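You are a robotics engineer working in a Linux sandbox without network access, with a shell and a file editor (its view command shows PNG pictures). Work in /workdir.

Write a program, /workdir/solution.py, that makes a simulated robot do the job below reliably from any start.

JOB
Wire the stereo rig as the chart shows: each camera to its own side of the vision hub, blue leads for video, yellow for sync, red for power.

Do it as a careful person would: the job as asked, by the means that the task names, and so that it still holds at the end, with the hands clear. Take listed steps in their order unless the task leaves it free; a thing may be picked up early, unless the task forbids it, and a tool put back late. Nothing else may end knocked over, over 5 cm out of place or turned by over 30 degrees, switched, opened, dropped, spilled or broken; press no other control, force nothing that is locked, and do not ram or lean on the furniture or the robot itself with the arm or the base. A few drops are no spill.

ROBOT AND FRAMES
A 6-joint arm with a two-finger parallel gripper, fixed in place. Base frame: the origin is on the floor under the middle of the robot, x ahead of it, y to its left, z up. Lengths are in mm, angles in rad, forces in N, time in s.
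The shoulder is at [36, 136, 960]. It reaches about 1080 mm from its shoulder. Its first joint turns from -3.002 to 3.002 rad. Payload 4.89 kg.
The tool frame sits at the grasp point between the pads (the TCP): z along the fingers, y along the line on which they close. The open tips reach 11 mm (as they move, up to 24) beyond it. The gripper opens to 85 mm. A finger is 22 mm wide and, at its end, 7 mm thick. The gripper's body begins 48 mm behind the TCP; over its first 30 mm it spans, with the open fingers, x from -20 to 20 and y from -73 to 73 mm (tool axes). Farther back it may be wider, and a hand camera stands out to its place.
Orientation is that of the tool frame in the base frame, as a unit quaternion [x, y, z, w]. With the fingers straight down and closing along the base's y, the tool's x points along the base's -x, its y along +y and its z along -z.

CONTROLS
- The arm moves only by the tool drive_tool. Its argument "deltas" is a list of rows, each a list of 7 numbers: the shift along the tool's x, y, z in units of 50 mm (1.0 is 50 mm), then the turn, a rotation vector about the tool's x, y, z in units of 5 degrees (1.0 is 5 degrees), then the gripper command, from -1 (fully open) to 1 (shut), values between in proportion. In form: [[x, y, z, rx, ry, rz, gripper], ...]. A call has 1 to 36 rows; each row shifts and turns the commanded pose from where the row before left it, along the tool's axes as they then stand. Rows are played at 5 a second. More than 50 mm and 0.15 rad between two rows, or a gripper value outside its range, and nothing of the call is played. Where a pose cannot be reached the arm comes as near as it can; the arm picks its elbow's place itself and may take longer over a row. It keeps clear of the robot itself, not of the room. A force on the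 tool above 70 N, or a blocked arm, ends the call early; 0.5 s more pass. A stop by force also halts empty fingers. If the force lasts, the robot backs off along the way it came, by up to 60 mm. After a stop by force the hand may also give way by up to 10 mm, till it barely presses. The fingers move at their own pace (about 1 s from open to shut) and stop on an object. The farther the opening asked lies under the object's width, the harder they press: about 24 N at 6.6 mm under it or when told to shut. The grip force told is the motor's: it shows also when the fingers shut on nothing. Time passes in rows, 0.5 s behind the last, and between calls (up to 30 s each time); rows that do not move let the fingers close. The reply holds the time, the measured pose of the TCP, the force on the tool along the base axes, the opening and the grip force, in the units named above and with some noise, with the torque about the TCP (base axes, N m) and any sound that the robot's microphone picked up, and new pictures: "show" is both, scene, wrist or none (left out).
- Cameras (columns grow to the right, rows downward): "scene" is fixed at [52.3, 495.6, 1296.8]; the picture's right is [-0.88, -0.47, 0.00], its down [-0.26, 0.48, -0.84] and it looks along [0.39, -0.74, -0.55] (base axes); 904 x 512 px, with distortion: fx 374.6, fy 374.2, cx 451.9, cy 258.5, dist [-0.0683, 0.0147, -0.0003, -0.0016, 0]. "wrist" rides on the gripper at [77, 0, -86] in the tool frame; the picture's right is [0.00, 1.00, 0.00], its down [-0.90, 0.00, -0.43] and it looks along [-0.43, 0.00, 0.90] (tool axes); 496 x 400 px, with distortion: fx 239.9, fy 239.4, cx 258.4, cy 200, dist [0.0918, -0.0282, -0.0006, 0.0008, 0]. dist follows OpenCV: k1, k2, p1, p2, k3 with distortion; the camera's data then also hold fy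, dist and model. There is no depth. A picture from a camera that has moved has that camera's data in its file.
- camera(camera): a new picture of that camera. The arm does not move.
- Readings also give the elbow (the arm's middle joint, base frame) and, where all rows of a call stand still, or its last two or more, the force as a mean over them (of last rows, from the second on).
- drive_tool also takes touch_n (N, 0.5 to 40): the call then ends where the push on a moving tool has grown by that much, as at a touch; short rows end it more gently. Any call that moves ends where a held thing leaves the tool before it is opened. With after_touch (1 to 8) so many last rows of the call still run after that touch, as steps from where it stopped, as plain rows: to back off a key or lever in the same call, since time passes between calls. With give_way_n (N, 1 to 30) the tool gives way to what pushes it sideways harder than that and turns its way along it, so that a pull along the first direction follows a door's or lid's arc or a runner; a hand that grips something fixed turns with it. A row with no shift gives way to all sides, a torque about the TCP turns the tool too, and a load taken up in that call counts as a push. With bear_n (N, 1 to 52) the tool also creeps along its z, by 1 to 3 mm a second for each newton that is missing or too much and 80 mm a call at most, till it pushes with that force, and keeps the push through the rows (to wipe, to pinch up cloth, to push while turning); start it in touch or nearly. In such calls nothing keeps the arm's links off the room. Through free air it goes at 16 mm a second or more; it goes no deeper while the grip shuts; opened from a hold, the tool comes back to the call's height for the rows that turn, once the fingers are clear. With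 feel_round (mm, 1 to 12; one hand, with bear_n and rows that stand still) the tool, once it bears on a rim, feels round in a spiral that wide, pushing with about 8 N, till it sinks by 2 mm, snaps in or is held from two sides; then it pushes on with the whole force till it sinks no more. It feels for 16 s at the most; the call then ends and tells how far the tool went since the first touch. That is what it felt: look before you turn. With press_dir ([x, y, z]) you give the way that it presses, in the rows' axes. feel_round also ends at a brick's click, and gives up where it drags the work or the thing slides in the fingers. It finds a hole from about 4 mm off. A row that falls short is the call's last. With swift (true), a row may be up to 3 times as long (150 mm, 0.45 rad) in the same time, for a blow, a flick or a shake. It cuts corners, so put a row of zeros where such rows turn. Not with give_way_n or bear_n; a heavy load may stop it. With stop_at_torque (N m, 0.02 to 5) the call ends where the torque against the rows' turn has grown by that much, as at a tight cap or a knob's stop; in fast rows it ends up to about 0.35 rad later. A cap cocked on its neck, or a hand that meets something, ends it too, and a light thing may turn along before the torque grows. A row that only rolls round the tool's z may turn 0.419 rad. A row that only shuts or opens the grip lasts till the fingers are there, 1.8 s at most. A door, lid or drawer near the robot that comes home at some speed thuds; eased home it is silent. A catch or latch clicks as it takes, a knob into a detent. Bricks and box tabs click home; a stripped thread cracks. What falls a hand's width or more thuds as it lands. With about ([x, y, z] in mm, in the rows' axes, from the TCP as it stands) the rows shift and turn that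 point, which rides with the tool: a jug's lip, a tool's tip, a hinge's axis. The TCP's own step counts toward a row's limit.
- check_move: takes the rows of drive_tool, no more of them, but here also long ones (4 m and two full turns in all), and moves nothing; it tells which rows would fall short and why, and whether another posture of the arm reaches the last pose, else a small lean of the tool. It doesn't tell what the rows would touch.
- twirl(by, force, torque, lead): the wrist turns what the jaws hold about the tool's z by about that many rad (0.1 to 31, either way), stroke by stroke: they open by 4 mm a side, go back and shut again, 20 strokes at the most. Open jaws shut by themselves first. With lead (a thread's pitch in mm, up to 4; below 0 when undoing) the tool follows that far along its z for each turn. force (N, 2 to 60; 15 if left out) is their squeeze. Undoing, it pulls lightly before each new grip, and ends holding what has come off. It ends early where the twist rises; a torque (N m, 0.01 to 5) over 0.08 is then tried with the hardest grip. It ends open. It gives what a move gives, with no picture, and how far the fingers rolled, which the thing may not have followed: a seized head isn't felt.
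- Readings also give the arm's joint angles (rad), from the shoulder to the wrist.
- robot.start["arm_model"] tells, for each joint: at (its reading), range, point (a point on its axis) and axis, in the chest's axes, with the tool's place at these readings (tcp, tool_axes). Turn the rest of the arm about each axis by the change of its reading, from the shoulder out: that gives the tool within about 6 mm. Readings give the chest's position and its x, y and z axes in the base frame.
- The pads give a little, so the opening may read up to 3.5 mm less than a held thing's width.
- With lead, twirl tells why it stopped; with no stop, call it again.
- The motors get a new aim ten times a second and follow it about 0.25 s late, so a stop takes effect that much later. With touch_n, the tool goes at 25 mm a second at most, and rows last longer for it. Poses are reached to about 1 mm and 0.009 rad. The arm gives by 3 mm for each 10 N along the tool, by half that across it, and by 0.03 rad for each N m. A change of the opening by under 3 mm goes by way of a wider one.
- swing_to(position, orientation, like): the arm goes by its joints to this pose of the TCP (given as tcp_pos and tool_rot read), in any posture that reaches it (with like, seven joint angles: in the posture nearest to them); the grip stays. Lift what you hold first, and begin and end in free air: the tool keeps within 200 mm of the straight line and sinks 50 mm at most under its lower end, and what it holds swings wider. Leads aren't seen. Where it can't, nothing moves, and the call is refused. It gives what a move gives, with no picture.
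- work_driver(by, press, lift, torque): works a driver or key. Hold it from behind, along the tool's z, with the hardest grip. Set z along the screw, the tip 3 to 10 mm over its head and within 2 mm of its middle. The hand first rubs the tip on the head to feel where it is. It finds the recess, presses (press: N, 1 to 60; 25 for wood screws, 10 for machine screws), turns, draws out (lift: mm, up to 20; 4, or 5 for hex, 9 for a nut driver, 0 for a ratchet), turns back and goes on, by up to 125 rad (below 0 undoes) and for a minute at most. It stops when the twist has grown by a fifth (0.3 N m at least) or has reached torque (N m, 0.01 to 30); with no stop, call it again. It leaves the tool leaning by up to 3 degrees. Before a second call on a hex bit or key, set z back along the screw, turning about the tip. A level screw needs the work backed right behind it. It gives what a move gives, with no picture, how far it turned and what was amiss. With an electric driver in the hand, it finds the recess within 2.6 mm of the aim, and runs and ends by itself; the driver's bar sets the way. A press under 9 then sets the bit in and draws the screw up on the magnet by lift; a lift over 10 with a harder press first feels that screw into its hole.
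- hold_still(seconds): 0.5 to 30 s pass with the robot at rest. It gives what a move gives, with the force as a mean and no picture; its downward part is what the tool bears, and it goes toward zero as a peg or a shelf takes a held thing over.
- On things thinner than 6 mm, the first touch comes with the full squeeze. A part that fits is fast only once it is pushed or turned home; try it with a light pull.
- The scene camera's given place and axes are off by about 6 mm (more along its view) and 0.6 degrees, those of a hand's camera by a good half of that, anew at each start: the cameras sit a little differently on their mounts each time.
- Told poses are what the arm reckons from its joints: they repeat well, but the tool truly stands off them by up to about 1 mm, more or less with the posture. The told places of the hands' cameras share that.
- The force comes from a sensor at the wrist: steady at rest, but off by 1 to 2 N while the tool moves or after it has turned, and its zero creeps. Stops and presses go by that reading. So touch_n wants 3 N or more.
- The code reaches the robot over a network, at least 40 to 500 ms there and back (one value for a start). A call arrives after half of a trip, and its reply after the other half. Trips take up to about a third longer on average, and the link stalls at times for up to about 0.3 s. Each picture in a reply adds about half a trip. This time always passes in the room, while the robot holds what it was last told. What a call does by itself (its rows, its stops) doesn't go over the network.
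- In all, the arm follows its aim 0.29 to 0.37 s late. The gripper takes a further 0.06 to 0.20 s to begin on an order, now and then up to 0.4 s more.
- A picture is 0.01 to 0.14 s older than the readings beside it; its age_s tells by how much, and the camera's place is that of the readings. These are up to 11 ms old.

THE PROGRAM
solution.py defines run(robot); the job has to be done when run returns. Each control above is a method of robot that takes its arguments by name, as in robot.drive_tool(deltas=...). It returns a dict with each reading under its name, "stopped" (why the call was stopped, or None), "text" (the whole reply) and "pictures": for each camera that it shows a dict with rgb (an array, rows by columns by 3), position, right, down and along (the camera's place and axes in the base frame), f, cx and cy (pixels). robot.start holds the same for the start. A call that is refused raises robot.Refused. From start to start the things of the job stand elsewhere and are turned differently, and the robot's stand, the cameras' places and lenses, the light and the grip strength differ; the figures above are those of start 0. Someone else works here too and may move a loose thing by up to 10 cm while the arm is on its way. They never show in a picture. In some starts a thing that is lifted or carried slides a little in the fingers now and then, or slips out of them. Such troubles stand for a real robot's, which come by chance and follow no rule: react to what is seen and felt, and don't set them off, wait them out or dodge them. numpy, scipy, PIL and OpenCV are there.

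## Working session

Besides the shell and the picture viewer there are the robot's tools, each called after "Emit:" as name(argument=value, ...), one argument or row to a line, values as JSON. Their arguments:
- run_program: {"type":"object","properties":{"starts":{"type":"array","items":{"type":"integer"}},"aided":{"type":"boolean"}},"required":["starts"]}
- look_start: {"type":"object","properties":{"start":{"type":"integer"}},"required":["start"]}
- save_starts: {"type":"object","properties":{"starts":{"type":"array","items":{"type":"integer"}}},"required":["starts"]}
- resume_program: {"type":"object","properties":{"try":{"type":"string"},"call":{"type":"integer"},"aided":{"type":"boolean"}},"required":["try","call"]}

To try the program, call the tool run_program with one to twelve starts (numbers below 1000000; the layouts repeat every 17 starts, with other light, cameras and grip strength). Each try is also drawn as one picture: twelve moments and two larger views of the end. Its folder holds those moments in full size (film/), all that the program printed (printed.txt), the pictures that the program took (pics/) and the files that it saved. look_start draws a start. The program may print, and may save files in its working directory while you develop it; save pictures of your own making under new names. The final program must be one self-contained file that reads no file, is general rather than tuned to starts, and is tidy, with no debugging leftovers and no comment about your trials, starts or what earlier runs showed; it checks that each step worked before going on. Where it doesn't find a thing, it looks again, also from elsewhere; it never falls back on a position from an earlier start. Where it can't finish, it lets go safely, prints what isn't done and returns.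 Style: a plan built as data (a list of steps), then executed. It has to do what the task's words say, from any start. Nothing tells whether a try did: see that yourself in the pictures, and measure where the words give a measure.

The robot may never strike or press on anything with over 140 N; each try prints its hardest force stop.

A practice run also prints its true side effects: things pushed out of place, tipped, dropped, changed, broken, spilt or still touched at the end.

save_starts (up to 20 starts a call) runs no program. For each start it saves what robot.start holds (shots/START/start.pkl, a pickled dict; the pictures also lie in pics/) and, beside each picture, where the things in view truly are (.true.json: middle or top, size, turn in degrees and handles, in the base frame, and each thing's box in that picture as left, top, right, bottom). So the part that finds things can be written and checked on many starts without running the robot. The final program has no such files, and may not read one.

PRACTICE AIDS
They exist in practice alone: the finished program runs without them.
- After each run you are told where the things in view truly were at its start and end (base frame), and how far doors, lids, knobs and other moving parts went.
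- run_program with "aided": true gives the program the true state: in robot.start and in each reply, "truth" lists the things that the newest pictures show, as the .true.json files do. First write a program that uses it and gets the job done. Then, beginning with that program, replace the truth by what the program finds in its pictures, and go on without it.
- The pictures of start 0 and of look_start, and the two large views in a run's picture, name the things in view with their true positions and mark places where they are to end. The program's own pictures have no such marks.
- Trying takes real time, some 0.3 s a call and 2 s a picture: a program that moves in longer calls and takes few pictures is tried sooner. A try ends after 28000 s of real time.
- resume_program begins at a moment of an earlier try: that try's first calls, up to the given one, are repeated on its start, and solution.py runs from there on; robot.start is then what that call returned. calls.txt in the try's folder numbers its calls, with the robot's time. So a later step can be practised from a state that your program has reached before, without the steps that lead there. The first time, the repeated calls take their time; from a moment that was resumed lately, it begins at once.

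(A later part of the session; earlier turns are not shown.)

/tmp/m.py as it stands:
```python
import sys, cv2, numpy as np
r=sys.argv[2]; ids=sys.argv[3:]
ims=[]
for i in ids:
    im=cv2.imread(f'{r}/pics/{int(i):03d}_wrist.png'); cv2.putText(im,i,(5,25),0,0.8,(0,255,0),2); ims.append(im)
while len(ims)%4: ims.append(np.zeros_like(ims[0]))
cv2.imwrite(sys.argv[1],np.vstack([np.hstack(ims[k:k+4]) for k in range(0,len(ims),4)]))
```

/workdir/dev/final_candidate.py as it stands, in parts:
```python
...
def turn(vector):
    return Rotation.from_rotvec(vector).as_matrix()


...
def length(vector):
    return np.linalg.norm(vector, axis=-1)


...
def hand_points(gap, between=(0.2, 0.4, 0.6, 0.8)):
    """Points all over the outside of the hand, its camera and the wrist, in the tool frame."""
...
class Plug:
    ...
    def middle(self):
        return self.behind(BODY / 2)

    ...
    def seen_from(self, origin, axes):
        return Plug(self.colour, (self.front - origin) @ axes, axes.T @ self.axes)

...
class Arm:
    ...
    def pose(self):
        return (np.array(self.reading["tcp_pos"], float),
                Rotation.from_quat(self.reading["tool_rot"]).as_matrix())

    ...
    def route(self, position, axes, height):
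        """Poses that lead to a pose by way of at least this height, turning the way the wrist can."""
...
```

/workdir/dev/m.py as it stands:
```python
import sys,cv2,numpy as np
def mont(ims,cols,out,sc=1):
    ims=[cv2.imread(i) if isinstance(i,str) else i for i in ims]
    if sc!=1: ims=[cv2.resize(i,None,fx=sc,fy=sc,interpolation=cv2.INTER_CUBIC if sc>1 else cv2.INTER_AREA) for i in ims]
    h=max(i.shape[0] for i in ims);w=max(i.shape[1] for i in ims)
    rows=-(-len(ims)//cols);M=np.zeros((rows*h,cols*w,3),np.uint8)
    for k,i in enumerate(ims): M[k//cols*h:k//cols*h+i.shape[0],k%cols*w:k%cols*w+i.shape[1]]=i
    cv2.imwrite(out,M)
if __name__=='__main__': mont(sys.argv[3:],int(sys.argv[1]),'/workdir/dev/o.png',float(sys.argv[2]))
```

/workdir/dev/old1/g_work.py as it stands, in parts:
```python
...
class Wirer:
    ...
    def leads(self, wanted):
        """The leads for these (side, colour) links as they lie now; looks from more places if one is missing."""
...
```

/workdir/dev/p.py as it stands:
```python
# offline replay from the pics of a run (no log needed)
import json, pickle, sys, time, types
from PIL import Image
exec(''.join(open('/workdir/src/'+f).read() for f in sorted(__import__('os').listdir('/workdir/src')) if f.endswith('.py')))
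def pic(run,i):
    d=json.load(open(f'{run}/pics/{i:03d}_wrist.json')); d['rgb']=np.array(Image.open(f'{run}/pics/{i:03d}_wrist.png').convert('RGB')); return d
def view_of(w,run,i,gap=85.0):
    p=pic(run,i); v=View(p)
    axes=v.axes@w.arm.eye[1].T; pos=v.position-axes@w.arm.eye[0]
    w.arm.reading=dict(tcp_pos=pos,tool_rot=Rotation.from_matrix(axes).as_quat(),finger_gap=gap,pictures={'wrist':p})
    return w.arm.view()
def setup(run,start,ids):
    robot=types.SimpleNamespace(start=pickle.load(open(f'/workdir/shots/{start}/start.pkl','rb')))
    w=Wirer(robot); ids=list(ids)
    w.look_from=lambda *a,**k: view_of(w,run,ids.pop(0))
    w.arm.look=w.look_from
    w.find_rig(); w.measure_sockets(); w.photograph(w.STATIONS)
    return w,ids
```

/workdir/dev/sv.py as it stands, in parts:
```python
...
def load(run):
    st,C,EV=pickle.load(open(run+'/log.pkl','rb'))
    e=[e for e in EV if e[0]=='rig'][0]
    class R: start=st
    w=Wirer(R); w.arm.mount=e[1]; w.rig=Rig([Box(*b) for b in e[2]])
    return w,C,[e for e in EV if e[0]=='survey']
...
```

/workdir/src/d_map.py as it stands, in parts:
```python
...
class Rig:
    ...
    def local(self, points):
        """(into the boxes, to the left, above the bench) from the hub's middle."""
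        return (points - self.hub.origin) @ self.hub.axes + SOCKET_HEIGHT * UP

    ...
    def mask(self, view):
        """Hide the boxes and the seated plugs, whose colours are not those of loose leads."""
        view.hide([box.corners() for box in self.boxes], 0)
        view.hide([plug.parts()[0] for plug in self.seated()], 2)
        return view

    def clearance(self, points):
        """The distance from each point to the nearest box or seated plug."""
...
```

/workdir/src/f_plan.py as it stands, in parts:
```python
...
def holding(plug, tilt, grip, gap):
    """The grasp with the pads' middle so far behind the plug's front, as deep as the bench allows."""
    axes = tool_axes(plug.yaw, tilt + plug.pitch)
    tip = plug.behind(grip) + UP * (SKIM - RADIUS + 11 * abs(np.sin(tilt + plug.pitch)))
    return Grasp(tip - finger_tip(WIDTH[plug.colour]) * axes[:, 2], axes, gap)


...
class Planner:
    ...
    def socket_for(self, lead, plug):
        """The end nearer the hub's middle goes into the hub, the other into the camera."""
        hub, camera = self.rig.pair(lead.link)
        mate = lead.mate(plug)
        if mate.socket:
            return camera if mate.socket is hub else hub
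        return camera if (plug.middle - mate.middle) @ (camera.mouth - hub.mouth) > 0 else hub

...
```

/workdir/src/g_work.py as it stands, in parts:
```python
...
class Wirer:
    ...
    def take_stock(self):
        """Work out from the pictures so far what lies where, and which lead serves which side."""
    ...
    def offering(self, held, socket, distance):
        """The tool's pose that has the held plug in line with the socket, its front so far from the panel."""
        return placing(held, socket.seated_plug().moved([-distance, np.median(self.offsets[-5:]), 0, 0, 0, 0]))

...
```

View /tmp/e1.png

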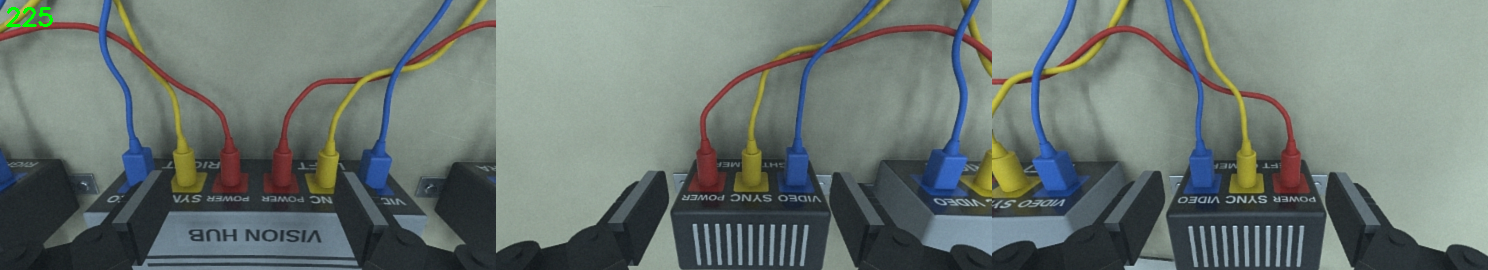

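Emit:
run_program(
  starts=[300,301,302,303,304,305,306,307,308,309,310,311],
  aided=false,
)

```text
start 300: the program ran to its end; ended at 562 s after 232 calls; force stops 0; side effects: none; picture: runs/026_start300/film.png
truly, at the start (base frame, mm): yellow sync lead middle [463.0, 260.0, 743.0]; yellow sync plug middle [466.0, 89.0, 747.0], turned -179.0 degrees; yellow sync plug middle [460.0, 430.0, 747.0], turned 1.0 degrees; red power lead middle [591.0, 340.0, 743.0]; red power plug middle [639.0, 178.0, 747.0], turned -164.0 degrees; red power plug middle [543.0, 501.0, 747.0], turned 16.0 degrees; blue video lead middle [624.0, 227.0, 744.0]; blue video plug middle [644.0, 58.0, 747.0], turned -176.0 degrees; blue video plug middle [622.0, 397.0, 747.0], turned 4.0 degrees; blue video lead middle [501.0, -181.0, 743.0]; blue video plug middle [496.0, -12.0, 747.0], turned 2.0 degrees; blue video plug middle [506.0, -352.0, 747.0], turned -178.0 degrees; yellow sync lead middle [524.0, -30.0, 743.0]; yellow sync plug middle [503.0, 140.0, 747.0], turned 6.0 degrees; yellow sync plug middle [536.0, -200.0, 747.0], turned -174.0 degrees; red power lead middle [641.0, -164.0, 743.0]
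truly, at the end (base frame, mm): yellow sync lead middle [581.0, 248.0, 769.0]; yellow sync plug middle [668.0, 155.0, 780.0], turned -90.0 degrees; yellow sync plug middle [668.0, 335.0, 780.0], turned -90.0 degrees; red power lead middle [611.0, 246.0, 771.0]; red power plug middle [666.0, 120.0, 780.0], turned -91.0 degrees; red power plug middle [666.0, 370.0, 780.0], turned -90.0 degrees; blue video lead middle [575.0, 234.0, 765.0]; blue video plug middle [668.0, 190.0, 780.0], turned -90.0 degrees; blue video plug middle [668.0, 300.0, 780.0], turned -90.0 degrees; blue video lead middle [573.0, -36.0, 767.0]; blue video plug middle [667.0, 10.0, 781.0], turned -89.0 degrees; blue video plug middle [667.0, -100.0, 780.0], turned -90.0 degrees; yellow sync lead middle [583.0, -41.0, 766.0]; yellow sync plug middle [668.0, 45.0, 780.0], turned -90.0 degrees; yellow sync plug middle [668.0, -135.0, 780.0], turned -90.0 degrees; red power lead middle [604.0, -45.0, 768.0]
All six leads are plugged in.

start 301: the program ran to its end; ended at 547 s after 229 calls; force stops 0; side effects: none; picture: runs/026_start301/film.png
truly, at the start (base frame, mm): yellow sync lead middle [540.0, 201.0, 743.0]; yellow sync plug middle [522.0, 32.0, 747.0], turned 174.0 degrees; yellow sync plug middle [558.0, 371.0, 747.0], turned -6.0 degrees; red power lead middle [703.0, 309.0, 743.0]; red power plug middle [701.0, 141.0, 747.0], turned 179.0 degrees; red power plug middle [705.0, 477.0, 747.0], turned -1.0 degrees; blue video lead middle [662.0, 274.0, 743.0]; blue video plug middle [665.0, 104.0, 747.0], turned -179.0 degrees; blue video plug middle [658.0, 444.0, 747.0], turned 1.0 degrees; blue video lead middle [534.0, -258.0, 743.0]; blue video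 plug middle [539.0, -88.0, 747.0], turned -2.0 degrees; blue video plug middle [529.0, -428.0, 747.0], turned 178.0 degrees; yellow sync lead middle [683.0, -306.0, 743.0]; yellow sync plug middle [682.0, -135.0, 748.0], turned 1.0 degrees; yellow sync plug middle [685.0, -476.0, 747.0], turned -179.0 degrees; red power lead middle [681.0, -181.0, 743.0]
truly, at the end (base frame, mm): yellow sync lead middle [632.0, 148.0, 767.0]; yellow sync plug middle [718.0, 55.0, 780.0], turned -90.0 degrees; yellow sync plug middle [718.0, 235.0, 780.0], turned -90.0 degrees; red power lead middle [650.0, 149.0, 767.0]; red power plug middle [715.0, 21.0, 780.0], turned -93.0 degrees; red power plug middle [716.0, 270.0, 780.0], turned -90.0 degrees; blue video lead middle [624.0, 147.0, 761.0]; blue video plug middle [717.0, 90.0, 780.0], turned -90.0 degrees; blue video plug middle [717.0, 200.0, 780.0], turned -90.0 degrees; blue video lead middle [624.0, -136.0, 765.0]; blue video plug middle [718.0, -90.0, 780.0], turned -90.0 degrees; blue video plug middle [718.0, -200.0, 780.0], turned -90.0 degrees; yellow sync lead middle [632.0, -141.0, 764.0]; yellow sync plug middle [717.0, -55.0, 780.0], turned -90.0 degrees; yellow sync plug middle [718.0, -235.0, 780.0], turned -90.0 degrees; red power lead middle [653.0, -145.0, 767.0]
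Setback (connect the left camera's blue lead): the plug did not click into the hub's left blue socket.
All six leads are plugged in.

start 302: the program ran to its end; ended at 602 s after 249 calls; force stops 0; side effects: none; picture: runs/026_start302/film.png
truly, at the start (base frame, mm): yellow sync lead middle [613.0, 176.0, 743.0]; yellow sync plug middle [612.0, 5.0, 747.0], turned 180.0 degrees; yellow sync plug middle [614.0, 346.0, 747.0], turned 0.0 degrees; red power lead middle [679.0, 246.0, 743.0]; red power plug middle [676.0, 78.0, 747.0], turned 179.0 degrees; red power plug middle [681.0, 415.0, 747.0], turned -1.0 degrees; blue video lead middle [727.0, 135.0, 743.0]; blue video plug middle [750.0, -33.0, 747.0], turned -172.0 degrees; blue video plug middle [704.0, 304.0, 747.0], turned 8.0 degrees; blue video lead middle [719.0, -293.0, 744.0]; blue video plug middle [761.0, -129.0, 747.0], turned -14.0 degrees; blue video plug middle [676.0, -458.0, 747.0], turned 166.0 degrees; yellow sync lead middle [666.0, -203.0, 743.0]; yellow sync plug middle [661.0, -33.0, 747.0], turned 2.0 degrees; yellow sync plug middle [670.0, -374.0, 747.0], turned -178.0 degrees; red power lead middle [735.0, -237.0, 743.0]
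truly, at the end (base frame, mm): yellow sync lead middle [683.0, 97.0, 765.0]; yellow sync plug middle [768.0, 5.0, 780.0], turned -90.0 degrees; yellow sync plug middle [768.0, 185.0, 780.0], turned -90.0 degrees; red power lead middle [703.0, 94.0, 767.0]; red power plug middle [766.0, -30.0, 780.0], turned -90.0 degrees; red power plug middle [766.0, 220.0, 780.0], turned -90.0 degrees; blue video lead middle [673.0, 97.0, 763.0]; blue video plug middle [768.0, 40.0, 780.0], turned -90.0 degrees; blue video plug middle [767.0, 150.0, 780.0], turned -90.0 degrees; blue video lead middle [679.0, -207.0, 771.0]; blue video plug middle [768.0, -140.0, 780.0], turned 90.0 degrees; blue video plug middle [768.0, -250.0, 780.0], turned 90.0 degrees; yellow sync lead middle [682.0, -191.0, 770.0]; yellow sync plug middle [768.0, -105.0, 780.0], turned -90.0 degrees; yellow sync plug middle [768.0, -285.0, 780.0], turned -90.0 degrees; red power lead middle [705.0, -196.0, 766.0]
All six leads are plugged in.

start 303: the program ran to its end; ended at 514 s after 219 calls; force stops 0; side effects: none; picture: runs/026_start303/film.png
truly, at the start (base frame, mm): yellow sync lead middle [536.0, 210.0, 743.0]; yellow sync plug middle [532.0, 40.0, 747.0], turned 179.0 degrees; yellow sync plug middle [539.0, 380.0, 747.0], turned -1.0 degrees; red power lead middle [685.0, 259.0, 743.0]; red power plug middle [685.0, 92.0, 747.0], turned 179.0 degrees; red power plug middle [683.0, 427.0, 747.0], turned -1.0 degrees; blue video lead middle [639.0, 155.0, 743.0]; blue video plug middle [621.0, -14.0, 747.0], turned 171.0 degrees; blue video plug middle [664.0, 324.0, 747.0], turned -14.0 degrees; blue video lead middle [548.0, -273.0, 743.0]; blue video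 plug middle [525.0, -105.0, 747.0], turned 8.0 degrees; blue video plug middle [571.0, -442.0, 747.0], turned -172.0 degrees; yellow sync lead middle [703.0, -183.0, 743.0]; yellow sync plug middle [716.0, -14.0, 747.0], turned -4.0 degrees; yellow sync plug middle [690.0, -353.0, 748.0], turned 175.0 degrees; red power lead middle [682.0, -292.0, 743.0]
truly, at the end (base frame, mm): yellow sync lead middle [632.0, 98.0, 768.0]; yellow sync plug middle [718.0, 5.0, 780.0], turned -90.0 degrees; yellow sync plug middle [718.0, 185.0, 780.0], turned -90.0 degrees; red power lead middle [652.0, 94.0, 767.0]; red power plug middle [716.0, -30.0, 780.0], turned -90.0 degrees; red power plug middle [716.0, 220.0, 780.0], turned -90.0 degrees; blue video lead middle [623.0, 97.0, 762.0]; blue video plug middle [717.0, 40.0, 780.0], turned -90.0 degrees; blue video plug middle [717.0, 150.0, 780.0], turned -90.0 degrees; blue video lead middle [624.0, -186.0, 765.0]; blue video plug middle [718.0, -140.0, 780.0], turned -90.0 degrees; blue video plug middle [718.0, -250.0, 780.0], turned -90.0 degrees; yellow sync lead middle [634.0, -190.0, 762.0]; yellow sync plug middle [718.0, -105.0, 780.0], turned -90.0 degrees; yellow sync plug middle [718.0, -285.0, 780.0], turned -90.0 degrees; red power lead middle [652.0, -197.0, 771.0]
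All six leads are plugged in.

start 304: the program ran to its end; ended at 707 s after 283 calls; force stops 0; side effects: none; picture: runs/026_start304/film.png
truly, at the start (base frame, mm): yellow sync lead middle [676.0, 312.0, 743.0]; yellow sync plug middle [678.0, 141.0, 747.0], turned -179.0 degrees; yellow sync plug middle [674.0, 482.0, 747.0], turned 1.0 degrees; red power lead middle [846.0, 397.0, 743.0]; red power plug middle [848.0, 229.0, 747.0], turned -179.0 degrees; red power plug middle [844.0, 565.0, 747.0], turned 1.0 degrees; blue video lead middle [775.0, 350.0, 743.0]; blue video plug middle [800.0, 182.0, 747.0], turned -171.0 degrees; blue video plug middle [749.0, 518.0, 747.0], turned 9.0 degrees; blue video lead middle [816.0, -97.0, 743.0]; blue video plug middle [839.0, 71.0, 747.0], turned -4.0 degrees; blue video plug middle [816.0, -268.0, 747.0], turned 176.0 degrees; yellow sync lead middle [807.0, -14.0, 746.0]; yellow sync plug middle [867.0, 144.0, 747.0], turned -16.0 degrees; yellow sync plug middle [769.0, -182.0, 747.0], turned 163.0 degrees; red power lead middle [856.0, -195.0, 743.0]
truly, at the end (base frame, mm): yellow sync lead middle [783.0, 248.0, 761.0]; yellow sync plug middle [868.0, 155.0, 780.0], turned -90.0 degrees; yellow sync plug middle [868.0, 335.0, 780.0], turned -90.0 degrees; red power lead middle [801.0, 245.0, 770.0]; red power plug middle [866.0, 120.0, 780.0], turned -90.0 degrees; red power plug middle [866.0, 370.0, 780.0], turned -90.0 degrees; blue video lead middle [773.0, 250.0, 764.0]; blue video plug middle [867.0, 190.0, 780.0], turned -90.0 degrees; blue video plug middle [867.0, 300.0, 780.0], turned -90.0 degrees; blue video lead middle [772.0, -35.0, 771.0]; blue video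 plug middle [867.0, 10.0, 781.0], turned -89.0 degrees; blue video plug middle [867.0, -100.0, 780.0], turned -90.0 degrees; yellow sync lead middle [789.0, -51.0, 762.0]; yellow sync plug middle [868.0, 45.0, 780.0], turned -90.0 degrees; yellow sync plug middle [868.0, -135.0, 780.0], turned -90.0 degrees; red power lead middle [796.0, -49.0, 769.0]
Setback (connect the right camera's yellow lead): seen from close by, the plug is not clear.
Setback (connect the left camera's blue lead): the fingers did not close on the right thing.
All six leads are plugged in.

start 305: the program ran to its end; ended at 557 s after 211 calls; force stops 0; side effects: none; picture: runs/026_start305/film.png
truly, at the start (base frame, mm): yellow sync lead middle [689.0, 395.0, 743.0]; yellow sync plug middle [672.0, 225.0, 747.0], turned 175.0 degrees; yellow sync plug middle [705.0, 565.0, 747.0], turned -5.0 degrees; red power lead middle [855.0, 456.0, 743.0]; red power plug middle [866.0, 287.0, 747.0], turned 180.0 degrees; red power plug middle [867.0, 623.0, 747.0], turned 0.0 degrees; blue video lead middle [858.0, 282.0, 743.0]; blue video plug middle [851.0, 112.0, 747.0], turned 178.0 degrees; blue video plug middle [864.0, 452.0, 747.0], turned -2.0 degrees; blue video lead middle [692.0, -115.0, 744.0]; blue video plug middle [680.0, 50.0, 748.0], turned 1.0 degrees; blue video plug middle [681.0, -290.0, 747.0], turned -180.0 degrees; yellow sync lead middle [755.0, -39.0, 743.0]; yellow sync plug middle [759.0, 131.0, 747.0], turned -1.0 degrees; yellow sync plug middle [751.0, -210.0, 747.0], turned 179.0 degrees; red power lead middle [703.0, 42.0, 743.0]
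truly, at the end (base frame, mm): yellow sync lead middle [781.0, 298.0, 771.0]; yellow sync plug middle [868.0, 205.0, 780.0], turned -90.0 degrees; yellow sync plug middle [868.0, 385.0, 780.0], turned -90.0 degrees; red power lead middle [800.0, 293.0, 770.0]; red power plug middle [866.0, 170.0, 780.0], turned -91.0 degrees; red power plug middle [866.0, 420.0, 780.0], turned -89.0 degrees; blue video lead middle [774.0, 298.0, 759.0]; blue video plug middle [868.0, 240.0, 780.0], turned -90.0 degrees; blue video plug middle [867.0, 350.0, 780.0], turned -90.0 degrees; blue video lead middle [775.0, 5.0, 766.0]; blue video plug middle [868.0, 60.0, 780.0], turned -90.0 degrees; blue video plug middle [867.0, -50.0, 780.0], turned -90.0 degrees; yellow sync lead middle [784.0, 9.0, 762.0]; yellow sync plug middle [868.0, 95.0, 780.0], turned -90.0 degrees; yellow sync plug middle [868.0, -85.0, 780.0], turned -90.0 degrees; red power lead middle [801.0, 5.0, 773.0]
All six leads are plugged in.

start 306: the program ran to its end; ended at 642 s after 260 calls; force stops 0; side effects: none; picture: runs/026_start306/film.png
truly, at the start (base frame, mm): yellow sync lead middle [563.0, 327.0, 743.0]; yellow sync plug middle [559.0, 156.0, 747.0], turned 179.0 degrees; yellow sync plug middle [567.0, 497.0, 747.0], turned -1.0 degrees; red power lead middle [634.0, 286.0, 743.0]; red power plug middle [629.0, 118.0, 747.0], turned 179.0 degrees; red power plug middle [637.0, 455.0, 747.0], turned -1.0 degrees; blue video lead middle [698.0, 366.0, 743.0]; blue video plug middle [749.0, 204.0, 747.0], turned -163.0 degrees; blue video plug middle [647.0, 528.0, 747.0], turned 17.0 degrees; blue video lead middle [638.0, -196.0, 743.0]; blue video plug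 middle [608.0, -28.0, 747.0], turned 10.0 degrees; blue video plug middle [668.0, -363.0, 747.0], turned -170.0 degrees; yellow sync lead middle [755.0, -163.0, 743.0]; yellow sync plug middle [752.0, 8.0, 747.0], turned 1.0 degrees; yellow sync plug middle [758.0, -333.0, 747.0], turned -179.0 degrees; red power lead middle [735.0, -45.0, 743.0]
truly, at the end (base frame, mm): yellow sync lead middle [681.0, 247.0, 772.0]; yellow sync plug middle [768.0, 155.0, 780.0], turned -90.0 degrees; yellow sync plug middle [768.0, 335.0, 780.0], turned -90.0 degrees; red power lead middle [701.0, 244.0, 771.0]; red power plug middle [766.0, 120.0, 780.0], turned -90.0 degrees; red power plug middle [766.0, 370.0, 780.0], turned -90.0 degrees; blue video lead middle [674.0, 248.0, 760.0]; blue video plug middle [768.0, 190.0, 780.0], turned -90.0 degrees; blue video plug middle [768.0, 300.0, 780.0], turned -90.0 degrees; blue video lead middle [673.0, -35.0, 768.0]; blue video plug middle [768.0, 10.0, 780.0], turned -90.0 degrees; blue video plug middle [768.0, -100.0, 780.0], turned -90.0 degrees; yellow sync lead middle [688.0, -36.0, 762.0]; yellow sync plug middle [768.0, 45.0, 780.0], turned -90.0 degrees; yellow sync plug middle [768.0, -135.0, 780.0], turned -90.0 degrees; red power lead middle [699.0, -47.0, 770.0]
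All six leads are plugged in.

start 307: the program ran to its end; ended at 545 s after 229 calls; force stops 0; side effects: none; picture: runs/026_start307/film.png
truly, at the start (base frame, mm): yellow sync lead middle [634.0, 236.0, 743.0]; yellow sync plug middle [616.0, 66.0, 747.0], turned 174.0 degrees; yellow sync plug middle [652.0, 406.0, 747.0], turned -6.0 degrees; red power lead middle [689.0, 309.0, 743.0]; red power plug middle [699.0, 141.0, 747.0], turned -177.0 degrees; red power plug middle [679.0, 477.0, 747.0], turned 3.0 degrees; blue video lead middle [781.0, 217.0, 743.0]; blue video plug middle [774.0, 46.0, 747.0], turned 174.0 degrees; blue video plug middle [810.0, 384.0, 747.0], turned -6.0 degrees; blue video lead middle [630.0, -177.0, 743.0]; blue video plug middle [612.0, -8.0, 747.0], turned 6.0 degrees; blue video plug middle [647.0, -346.0, 747.0], turned -174.0 degrees; yellow sync lead middle [694.0, -149.0, 743.0]; yellow sync plug middle [695.0, 22.0, 747.0], turned 0.0 degrees; yellow sync plug middle [693.0, -319.0, 747.0], turned 180.0 degrees; red power lead middle [790.0, -47.0, 743.0]
truly, at the end (base frame, mm): yellow sync lead middle [731.0, 197.0, 771.0]; yellow sync plug middle [818.0, 105.0, 780.0], turned -90.0 degrees; yellow sync plug middle [818.0, 285.0, 780.0], turned -90.0 degrees; red power lead middle [751.0, 194.0, 771.0]; red power plug middle [816.0, 70.0, 780.0], turned -90.0 degrees; red power plug middle [816.0, 320.0, 780.0], turned -89.0 degrees; blue video lead middle [723.0, 191.0, 760.0]; blue video plug middle [817.0, 140.0, 780.0], turned -90.0 degrees; blue video plug middle [817.0, 250.0, 780.0], turned -90.0 degrees; blue video lead middle [724.0, -84.0, 765.0]; blue video plug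 middle [818.0, -40.0, 780.0], turned -90.0 degrees; blue video plug middle [818.0, -150.0, 780.0], turned -90.0 degrees; yellow sync lead middle [733.0, -91.0, 765.0]; yellow sync plug middle [818.0, -5.0, 780.0], turned -90.0 degrees; yellow sync plug middle [818.0, -185.0, 780.0], turned -90.0 degrees; red power lead middle [753.0, -94.0, 768.0]
All six leads are plugged in.

start 308: the program ran to its end; ended at 530 s after 222 calls; force stops 0; side effects: none; picture: runs/026_start308/film.png
truly, at the start (base frame, mm): yellow sync lead middle [528.0, 173.0, 743.0]; yellow sync plug middle [529.0, 3.0, 747.0], turned -180.0 degrees; yellow sync plug middle [527.0, 343.0, 747.0], turned 0.0 degrees; red power lead middle [639.0, 50.0, 743.0]; red power plug middle [697.0, -107.0, 747.0], turned -160.0 degrees; red power plug middle [579.0, 208.0, 747.0], turned 20.0 degrees; blue video lead middle [707.0, 157.0, 743.0]; blue video plug middle [703.0, -13.0, 747.0], turned 179.0 degrees; blue video plug middle [710.0, 327.0, 747.0], turned -1.0 degrees; blue video lead middle [600.0, -194.0, 743.0]; blue video plug middle [643.0, -29.0, 747.0], turned -15.0 degrees; blue video plug middle [557.0, -358.0, 747.0], turned 165.0 degrees; yellow sync lead middle [661.0, -361.0, 745.0]; yellow sync plug middle [691.0, -193.0, 747.0], turned -10.0 degrees; yellow sync plug middle [628.0, -528.0, 747.0], turned 169.0 degrees; red power lead middle [673.0, -295.0, 743.0]
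truly, at the end (base frame, mm): yellow sync lead middle [632.0, 98.0, 768.0]; yellow sync plug middle [718.0, 5.0, 780.0], turned -90.0 degrees; yellow sync plug middle [718.0, 185.0, 780.0], turned -90.0 degrees; red power lead middle [652.0, 95.0, 767.0]; red power plug middle [716.0, -30.0, 780.0], turned -90.0 degrees; red power plug middle [716.0, 220.0, 780.0], turned -90.0 degrees; blue video lead middle [623.0, 98.0, 762.0]; blue video plug middle [717.0, 40.0, 780.0], turned -90.0 degrees; blue video plug middle [717.0, 150.0, 780.0], turned -90.0 degrees; blue video lead middle [626.0, -179.0, 765.0]; blue video plug middle [718.0, -140.0, 780.0], turned -90.0 degrees; blue video plug middle [718.0, -250.0, 780.0], turned -90.0 degrees; yellow sync lead middle [641.0, -198.0, 766.0]; yellow sync plug middle [718.0, -105.0, 780.0], turned -90.0 degrees; yellow sync plug middle [718.0, -285.0, 780.0], turned -90.0 degrees; red power lead middle [656.0, -198.0, 767.0]
Setback (connect the left camera's blue lead): seen from close by, the plug is not clear.
All six leads are plugged in.

start 309: the program ran to its end; ended at 571 s after 226 calls; force stops 0; side effects: none; picture: runs/026_start309/film.png
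truly, at the start (base frame, mm): yellow sync lead middle [678.0, 306.0, 743.0]; yellow sync plug middle [687.0, 136.0, 747.0], turned -177.0 degrees; yellow sync plug middle [669.0, 477.0, 747.0], turned 3.0 degrees; red power lead middle [751.0, 359.0, 743.0]; red power plug middle [745.0, 191.0, 747.0], turned 178.0 degrees; red power plug middle [756.0, 528.0, 747.0], turned -2.0 degrees; blue video lead middle [855.0, 372.0, 743.0]; blue video plug middle [865.0, 203.0, 747.0], turned -176.0 degrees; blue video plug middle [843.0, 542.0, 747.0], turned 4.0 degrees; blue video lead middle [685.0, -106.0, 743.0]; blue video plug middle [680.0, 64.0, 747.0], turned 1.0 degrees; blue video plug middle [689.0, -276.0, 747.0], turned -178.0 degrees; yellow sync lead middle [784.0, -200.0, 743.0]; yellow sync plug middle [770.0, -30.0, 747.0], turned 5.0 degrees; yellow sync plug middle [799.0, -370.0, 747.0], turned -175.0 degrees; red power lead middle [855.0, -195.0, 743.0]
truly, at the end (base frame, mm): yellow sync lead middle [782.0, 248.0, 767.0]; yellow sync plug middle [868.0, 155.0, 780.0], turned -90.0 degrees; yellow sync plug middle [868.0, 335.0, 780.0], turned -90.0 degrees; red power lead middle [803.0, 244.0, 767.0]; red power plug middle [866.0, 120.0, 780.0], turned -90.0 degrees; red power plug middle [866.0, 370.0, 780.0], turned -90.0 degrees; blue video lead middle [773.0, 247.0, 762.0]; blue video plug middle [868.0, 190.0, 780.0], turned -90.0 degrees; blue video plug middle [868.0, 300.0, 780.0], turned -90.0 degrees; blue video lead middle [774.0, -36.0, 765.0]; blue video plug middle [867.0, 10.0, 780.0], turned -90.0 degrees; blue video plug middle [868.0, -100.0, 780.0], turned -90.0 degrees; yellow sync lead middle [783.0, -41.0, 765.0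]; yellow sync plug middle [868.0, 45.0, 780.0], turned -90.0 degrees; yellow sync plug middle [868.0, -135.0, 780.0], turned -90.0 degrees; red power lead middle [804.0, -45.0, 768.0]
All six leads are plugged in.

start 310: the program ran to its end; ended at 762 s after 277 calls; force stops 1, the hardest at 72 N; side effects: none; picture: runs/026_start310/film.png
truly, at the start (base frame, mm): yellow sync lead middle [637.0, 294.0, 744.0]; yellow sync plug middle [637.0, 124.0, 748.0], turned 177.0 degrees; yellow sync plug middle [640.0, 462.0, 747.0], turned -2.0 degrees; red power lead middle [650.0, 217.0, 744.0]; red power plug middle [640.0, 50.0, 747.0], turned 178.0 degrees; red power plug middle [665.0, 382.0, 747.0], turned -3.0 degrees; blue video lead middle [761.0, 209.0, 743.0]; blue video plug middle [746.0, 40.0, 747.0], turned 172.0 degrees; blue video plug middle [794.0, 377.0, 747.0], turned -8.0 degrees; blue video lead middle [712.0, -236.0, 743.0]; blue video plug middle [726.0, -66.0, 747.0], turned -5.0 degrees; blue video plug middle [697.0, -405.0, 747.0], turned 175.0 degrees; yellow sync lead middle [637.0, -217.0, 743.0]; yellow sync plug middle [633.0, -47.0, 747.0], turned 1.0 degrees; yellow sync plug middle [641.0, -388.0, 747.0], turned -179.0 degrees; red power lead middle [762.0, -301.0, 743.0]
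truly, at the end (base frame, mm): yellow sync lead middle [686.0, 153.0, 762.0]; yellow sync plug middle [768.0, 55.0, 780.0], turned -90.0 degrees; yellow sync plug middle [768.0, 235.0, 780.0], turned -90.0 degrees; red power lead middle [703.0, 140.0, 766.0]; red power plug middle [765.0, 20.0, 779.0], turned -90.0 degrees; red power plug middle [766.0, 270.0, 780.0], turned -89.0 degrees; blue video lead middle [673.0, 151.0, 762.0]; blue video plug middle [768.0, 90.0, 780.0], turned -90.0 degrees; blue video plug middle [767.0, 200.0, 781.0], turned -90.0 degrees; blue video lead middle [675.0, -144.0, 762.0]; blue video plug middle [768.0, -90.0, 780.0], turned -90.0 degrees; blue video plug middle [768.0, -200.0, 780.0], turned -90.0 degrees; yellow sync lead middle [684.0, -141.0, 763.0]; yellow sync plug middle [768.0, -55.0, 780.0], turned -90.0 degrees; yellow sync plug middle [768.0, -235.0, 780.0], turned -90.0 degrees; red power lead middle [697.0, -147.0, 767.0]
Setback (connect the left camera's blue lead): a finger came down on something.
Setback (connect the right camera's blue lead): seen from close by, the plug is not clear.
Setback (connect the left camera's blue lead): seen from close by, the plug is not clear.
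Setback (connect the left camera's blue lead): the arm did not arrive (stopped in row 8: the force on the tool passed its limit at 72 N (the readings are from after the stop); the commanded pose is now the measured one).
All six leads are plugged in.

start 311: the program ran to its end; ended at 662 s after 265 calls; force stops 0; side effects: none; picture: runs/026_start311/film.png
truly, at the start (base frame, mm): yellow sync lead middle [210.0, 798.0, 743.0]; yellow sync plug middle [350.0, 700.0, 747.0], turned -125.0 degrees; yellow sync plug middle [70.0, 895.0, 747.0], turned 55.0 degrees; red power lead middle [218.0, 640.0, 743.0]; red power plug middle [356.0, 544.0, 747.0], turned -125.0 degrees; red power plug middle [80.0, 736.0, 747.0], turned 55.0 degrees; blue video lead middle [259.0, 764.0, 744.0]; blue video plug middle [345.0, 618.0, 747.0], turned -149.0 degrees; blue video plug middle [171.0, 910.0, 747.0], turned 31.0 degrees; blue video lead middle [555.0, 312.0, 743.0]; blue video plug middle [423.0, 418.0, 747.0], turned 51.0 degrees; blue video plug middle [688.0, 205.0, 747.0], turned -129.0 degrees; yellow sync lead middle [452.0, 426.0, 743.0]; yellow sync plug middle [305.0, 513.0, 747.0], turned 57.0 degrees; yellow sync plug middle [590.0, 326.0, 747.0], turned -123.0 degrees; red power lead middle [635.0, 456.0, 743.0]
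truly, at the end (base frame, mm): yellow sync lead middle [303.0, 668.0, 763.0]; yellow sync plug middle [433.0, 653.0, 780.0], turned -46.0 degrees; yellow sync plug middle [306.0, 780.0, 780.0], turned -45.0 degrees; red power lead middle [323.0, 668.0, 772.0]; red power plug middle [456.0, 626.0, 780.0], turned -45.0 degrees; red power plug middle [280.0, 803.0, 780.0], turned -45.0 degrees; blue video lead middle [308.0, 652.0, 774.0]; blue video plug middle [408.0, 677.0, 780.0], turned 135.0 degrees; blue video plug middle [330.0, 755.0, 780.0], turned 135.0 degrees; blue video lead middle [502.0, 451.0, 764.0]; blue video plug middle [535.0, 550.0, 779.0], turned -45.0 degrees; blue video plug middle [613.0, 472.0, 780.0], turned -45.0 degrees; yellow sync lead middle [512.0, 455.0, 764.0]; yellow sync plug middle [511.0, 575.0, 780.0], turned -45.0 degrees; yellow sync plug middle [638.0, 448.0, 780.0], turned -45.0 degrees; red power lead middle [530.0, 463.0, 766.0]
All six leads are plugged in.
```

```bash
cd /workdir; cp solution.py dev/final_026.py; grep -v -E "drive_tool$" runs/026_start310/calls.txt | cut -c1-140 | grep -i -E "limit|72" ; ls runs/026_start310/film; ls runs/026_start310/pics | grep png | cut -c1-3 | tr '\n' ' '
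```

```text
00_0s.png
01_23s.png
02_55s.png
03_108s.png
04_138s.png
05_181s.png
06_234s.png
07_296s.png
08_371s.png
09_515s.png
10_639s.png
11_762s.png
000 000 001 002 004 005 007 008 010 011 013 014 016 017 028 030 031 042 044 045 047 065 066 067 069 084 086 087 097 098 099 101 117 118 119 120 135 136 138 139 154 155 156 157 161 162 163 174 176 177 186 187 188 189 202 203 205 206 207 222 223 224 226 240 241 242 243 256 257 258 259 272 273 274 275 277 286 288 289 290 304 305 306 307 319 320 322 
```

View /workdir/runs/026_start310/film.png

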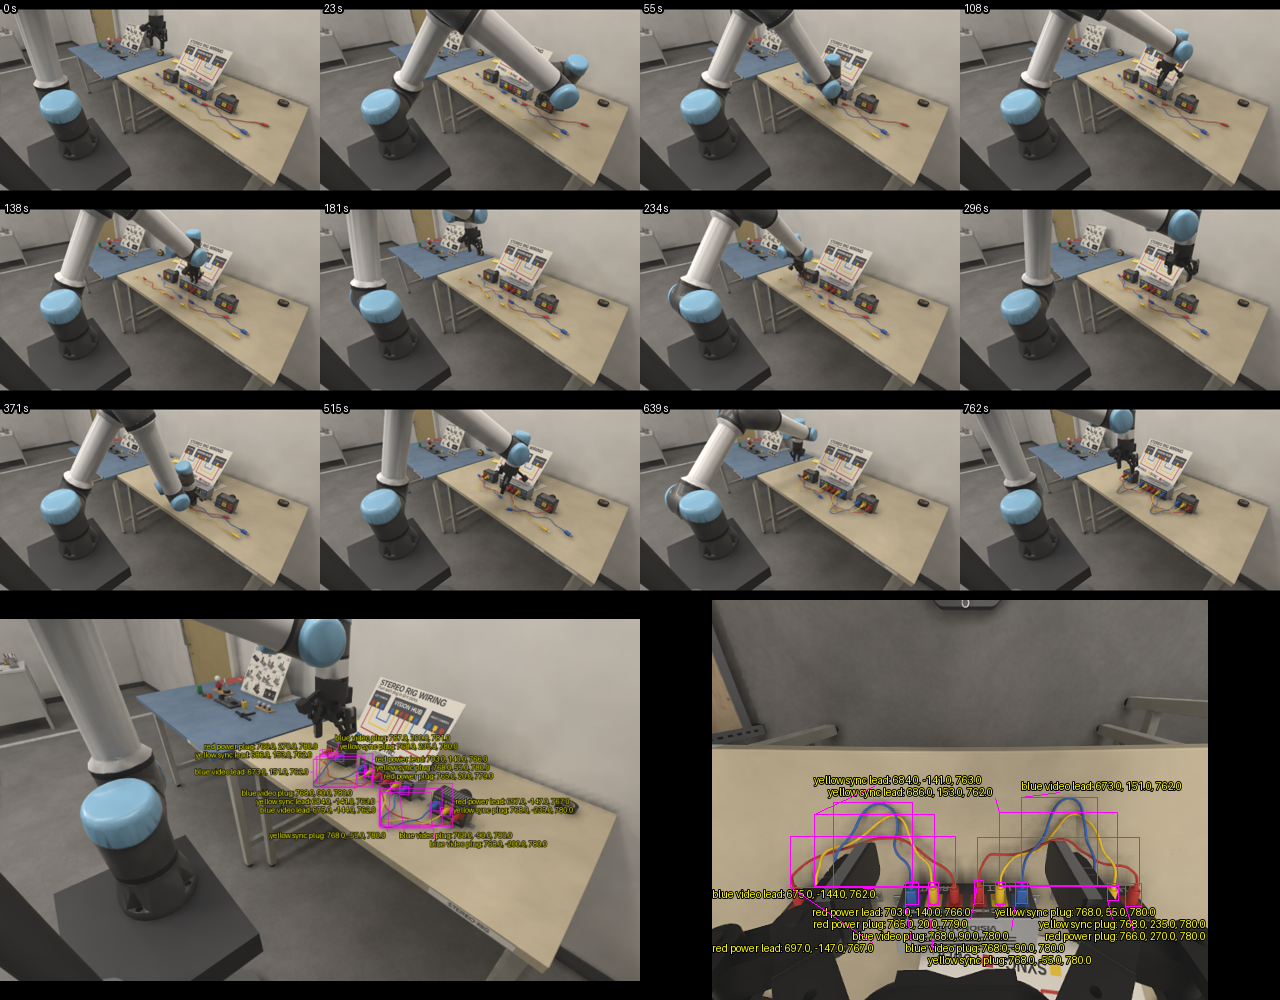

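```bash
cd /workdir && python /tmp/m.py /tmp/m1.png runs/026_start310 273 277 286 289 && python -c "
import cv2; im=cv2.imread('/tmp/m1.png'); cv2.imwrite('/tmp/m1.png',cv2.resize(im,None,fx=.8,fy=.8,interpolation=cv2.INTER_AREA))"; awk '$2>615 && $2<690' runs/026_start310/calls.txt | cut -c1-100 | tr '\n' ';' | sed 's/ drive_tool//g'
```

```text
227 616.5 s;228 620.1 s;229 622.4 s;230 626.2 s;231 631.5 s;232 639.2 s;233 642.0 s;234 644.7 s;235 646.4 s;236 648.9 s;237 651.5 s;238 657.6 s;239 659.9 s;240 661.4 s;241 666.2 s;242 673.8 s;243 677.5 s;244 683.7 s;245 686.3 s;246 689.0 s;
```

View /tmp/m1.png

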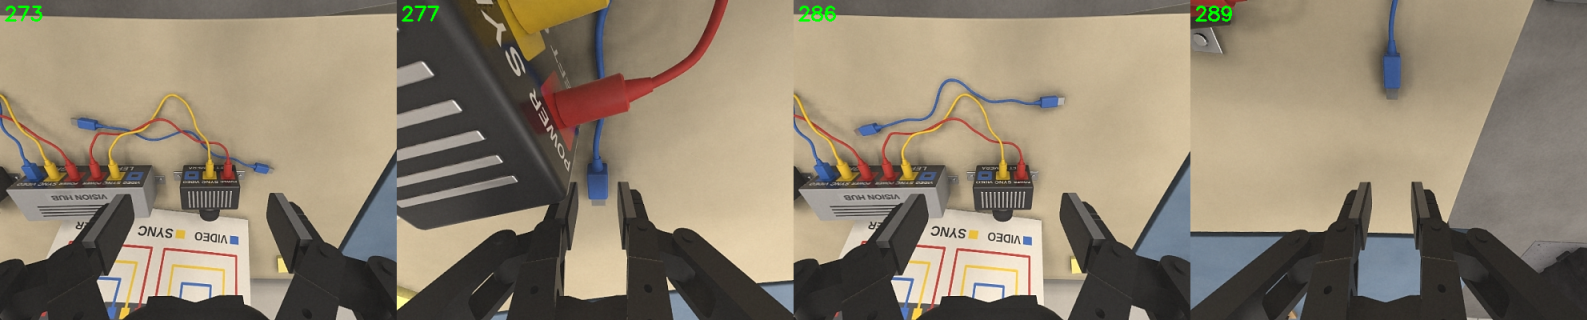

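Emit:
save_starts(
  starts=[310],
)

```text
shots/310: start.pkl, pics/000_scene.true.json, pics/000_wrist.true.json
```

```bash
cd /workdir && cat > /tmp/t4.py <<'E'
exec(open('/workdir/dev/p.py').read())
run='runs/026_start310'
w,ids=setup(run,310,[1,2,4,5,7,8,10,11,13,14,16])
for s in w.rig.sockets: s.filled=(s.side,s.colour)!=('left','blue')
w.views=[w.rig.mask(view_of(w,run,i)) for i in (272,273)]; w.take_stock()
l=w.planner.survey.leads[0]; p=max(l.ends,key=lambda p:p.middle[1]); so=w.planner.socket_for(l,p)
view_of(w,run,277,28); print('tilt',np.degrees(np.arccos(-w.arm.pose[1][2,2])),w.rig.local(p.middle),np.degrees(p.yaw),so)
g=holding(p,np.arccos(-w.arm.pose[1][2,2]),17,28); held=p.seen_from(g.position,g.axes); w.arm.aim=(g.position,g.axes)
pos,ax=w.offering(held,so,36.)
def show(R):
  a=w.arm.aim; n=0
  for b in R:
    tw=Rotation.from_matrix(a[1].T@b[1]).as_rotvec(); c=int(max(length(b[0]-a[0])/30,length(tw)/.145))+1
    for i in range(1,c+1):
        n+=1; P=a[0]+(b[0]-a[0])*i/c; A=a[1]@turn(tw*i/c); print(n,round(w.rig.clearance(P+hand_points(16)@A.T).min(),1),end='; ')
    a=b
show(w.arm.route(pos,ax,pos[2]+26))
E
python /tmp/t4.py; cat > dev/audit.py <<'E'
# clearance of the hand along all commanded paths of logged runs
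__name__='x'; exec(open('/workdir/dev/sv.py').read())
import re
for r in sys.argv[1:]:
    w,C,S=load(r); L=[(int(m[1]),m[2]) for m in re.finditer(r'\[(\d+) \d+s\] +(PLUG|SHIFT|ROLL|PUT DOWN|PRESS|insert|fit2|seen)',open(r+'/log.txt').read())]
    for k in range(1,len(C)):
        kw=C[k][1]; rd=C[k-1][2]; e=[e for e in S if e[1]<=k]
        for s,f in zip(w.rig.sockets,e[-1][3] if e else [0]*12): s.filled=f
        if 'touch_n' in kw or 'bear_n' in kw or 'deltas' not in kw: continue
        P=np.array(rd['tcp_pos']); A=Rotation.from_quat(rd['tool_rot']).as_matrix(); H=hand_points(C[k][2]['finger_gap']); cl=[]
        for row in np.array(kw['deltas']):
            if not row[:6].any(): continue
            for t in (.5,1):
                p=P+A@row[:3]*50*t; a=A@turn(np.radians(row[3:6]*5*t))
                cl.append(w.rig.clearance(p+H@a.T).min() if w.rig.local(p)[2]<135 else 99)
            P,A=p,a
        if cl and min(cl)<3: print(r[5:],k,[x for n,x in L if n<=k][-1:],'gap %.0f min %.1f at %d/%d'%(C[k][2]['finger_gap'],min(cl),np.argmin(cl)+1,len(cl)))
E
echo; timeout 550 python dev/audit.py runs/020_* runs/021_* runs/022_* runs/025_* | tail -40
```

```text
tilt 12.23168746687638 [  7.47551794 345.11699099   7.5       ] 75.23873952316121 the left camera's blue socket
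1 16.5; 2 28.4; 3 15.9; 4 2.5; 5 -0.1; 6 -1.9; 7 4.6; 8 11.4; 9 12.4; 10 12.8; 11 14.9; 12 22.3; 13 12.1; 
021_start35 12 ['PLUG'] gap 24 min 2.5 at 7/8
022_start111 141 ['SHIFT'] gap 18 min -1.4 at 34/34
022_start111 249 ['PRESS'] gap 15 min -0.3 at 2/2
022_start114 41 ['PLUG'] gap 28 min 2.3 at 7/8
025_start204 28 ['fit2'] gap 16 min 2.8 at 1/24
025_start213 136 ['SHIFT'] gap 18 min 0.3 at 34/34
025_start213 137 ['SHIFT'] gap 18 min 2.8 at 1/8
025_start215 34 ['fit2'] gap 15 min 2.0 at 1/2
025_start215 66 ['fit2'] gap 15 min 2.6 at 1/2
025_start215 144 ['fit2'] gap 15 min 1.8 at 1/2
025_start216 43 ['PLUG'] gap 28 min 1.6 at 8/8
025_start221 28 ['fit2'] gap 16 min 2.4 at 1/24
025_start225 35 ['fit2'] gap 15 min 2.0 at 1/32
025_start238 25 ['fit2'] gap 16 min 1.6 at 1/24
```

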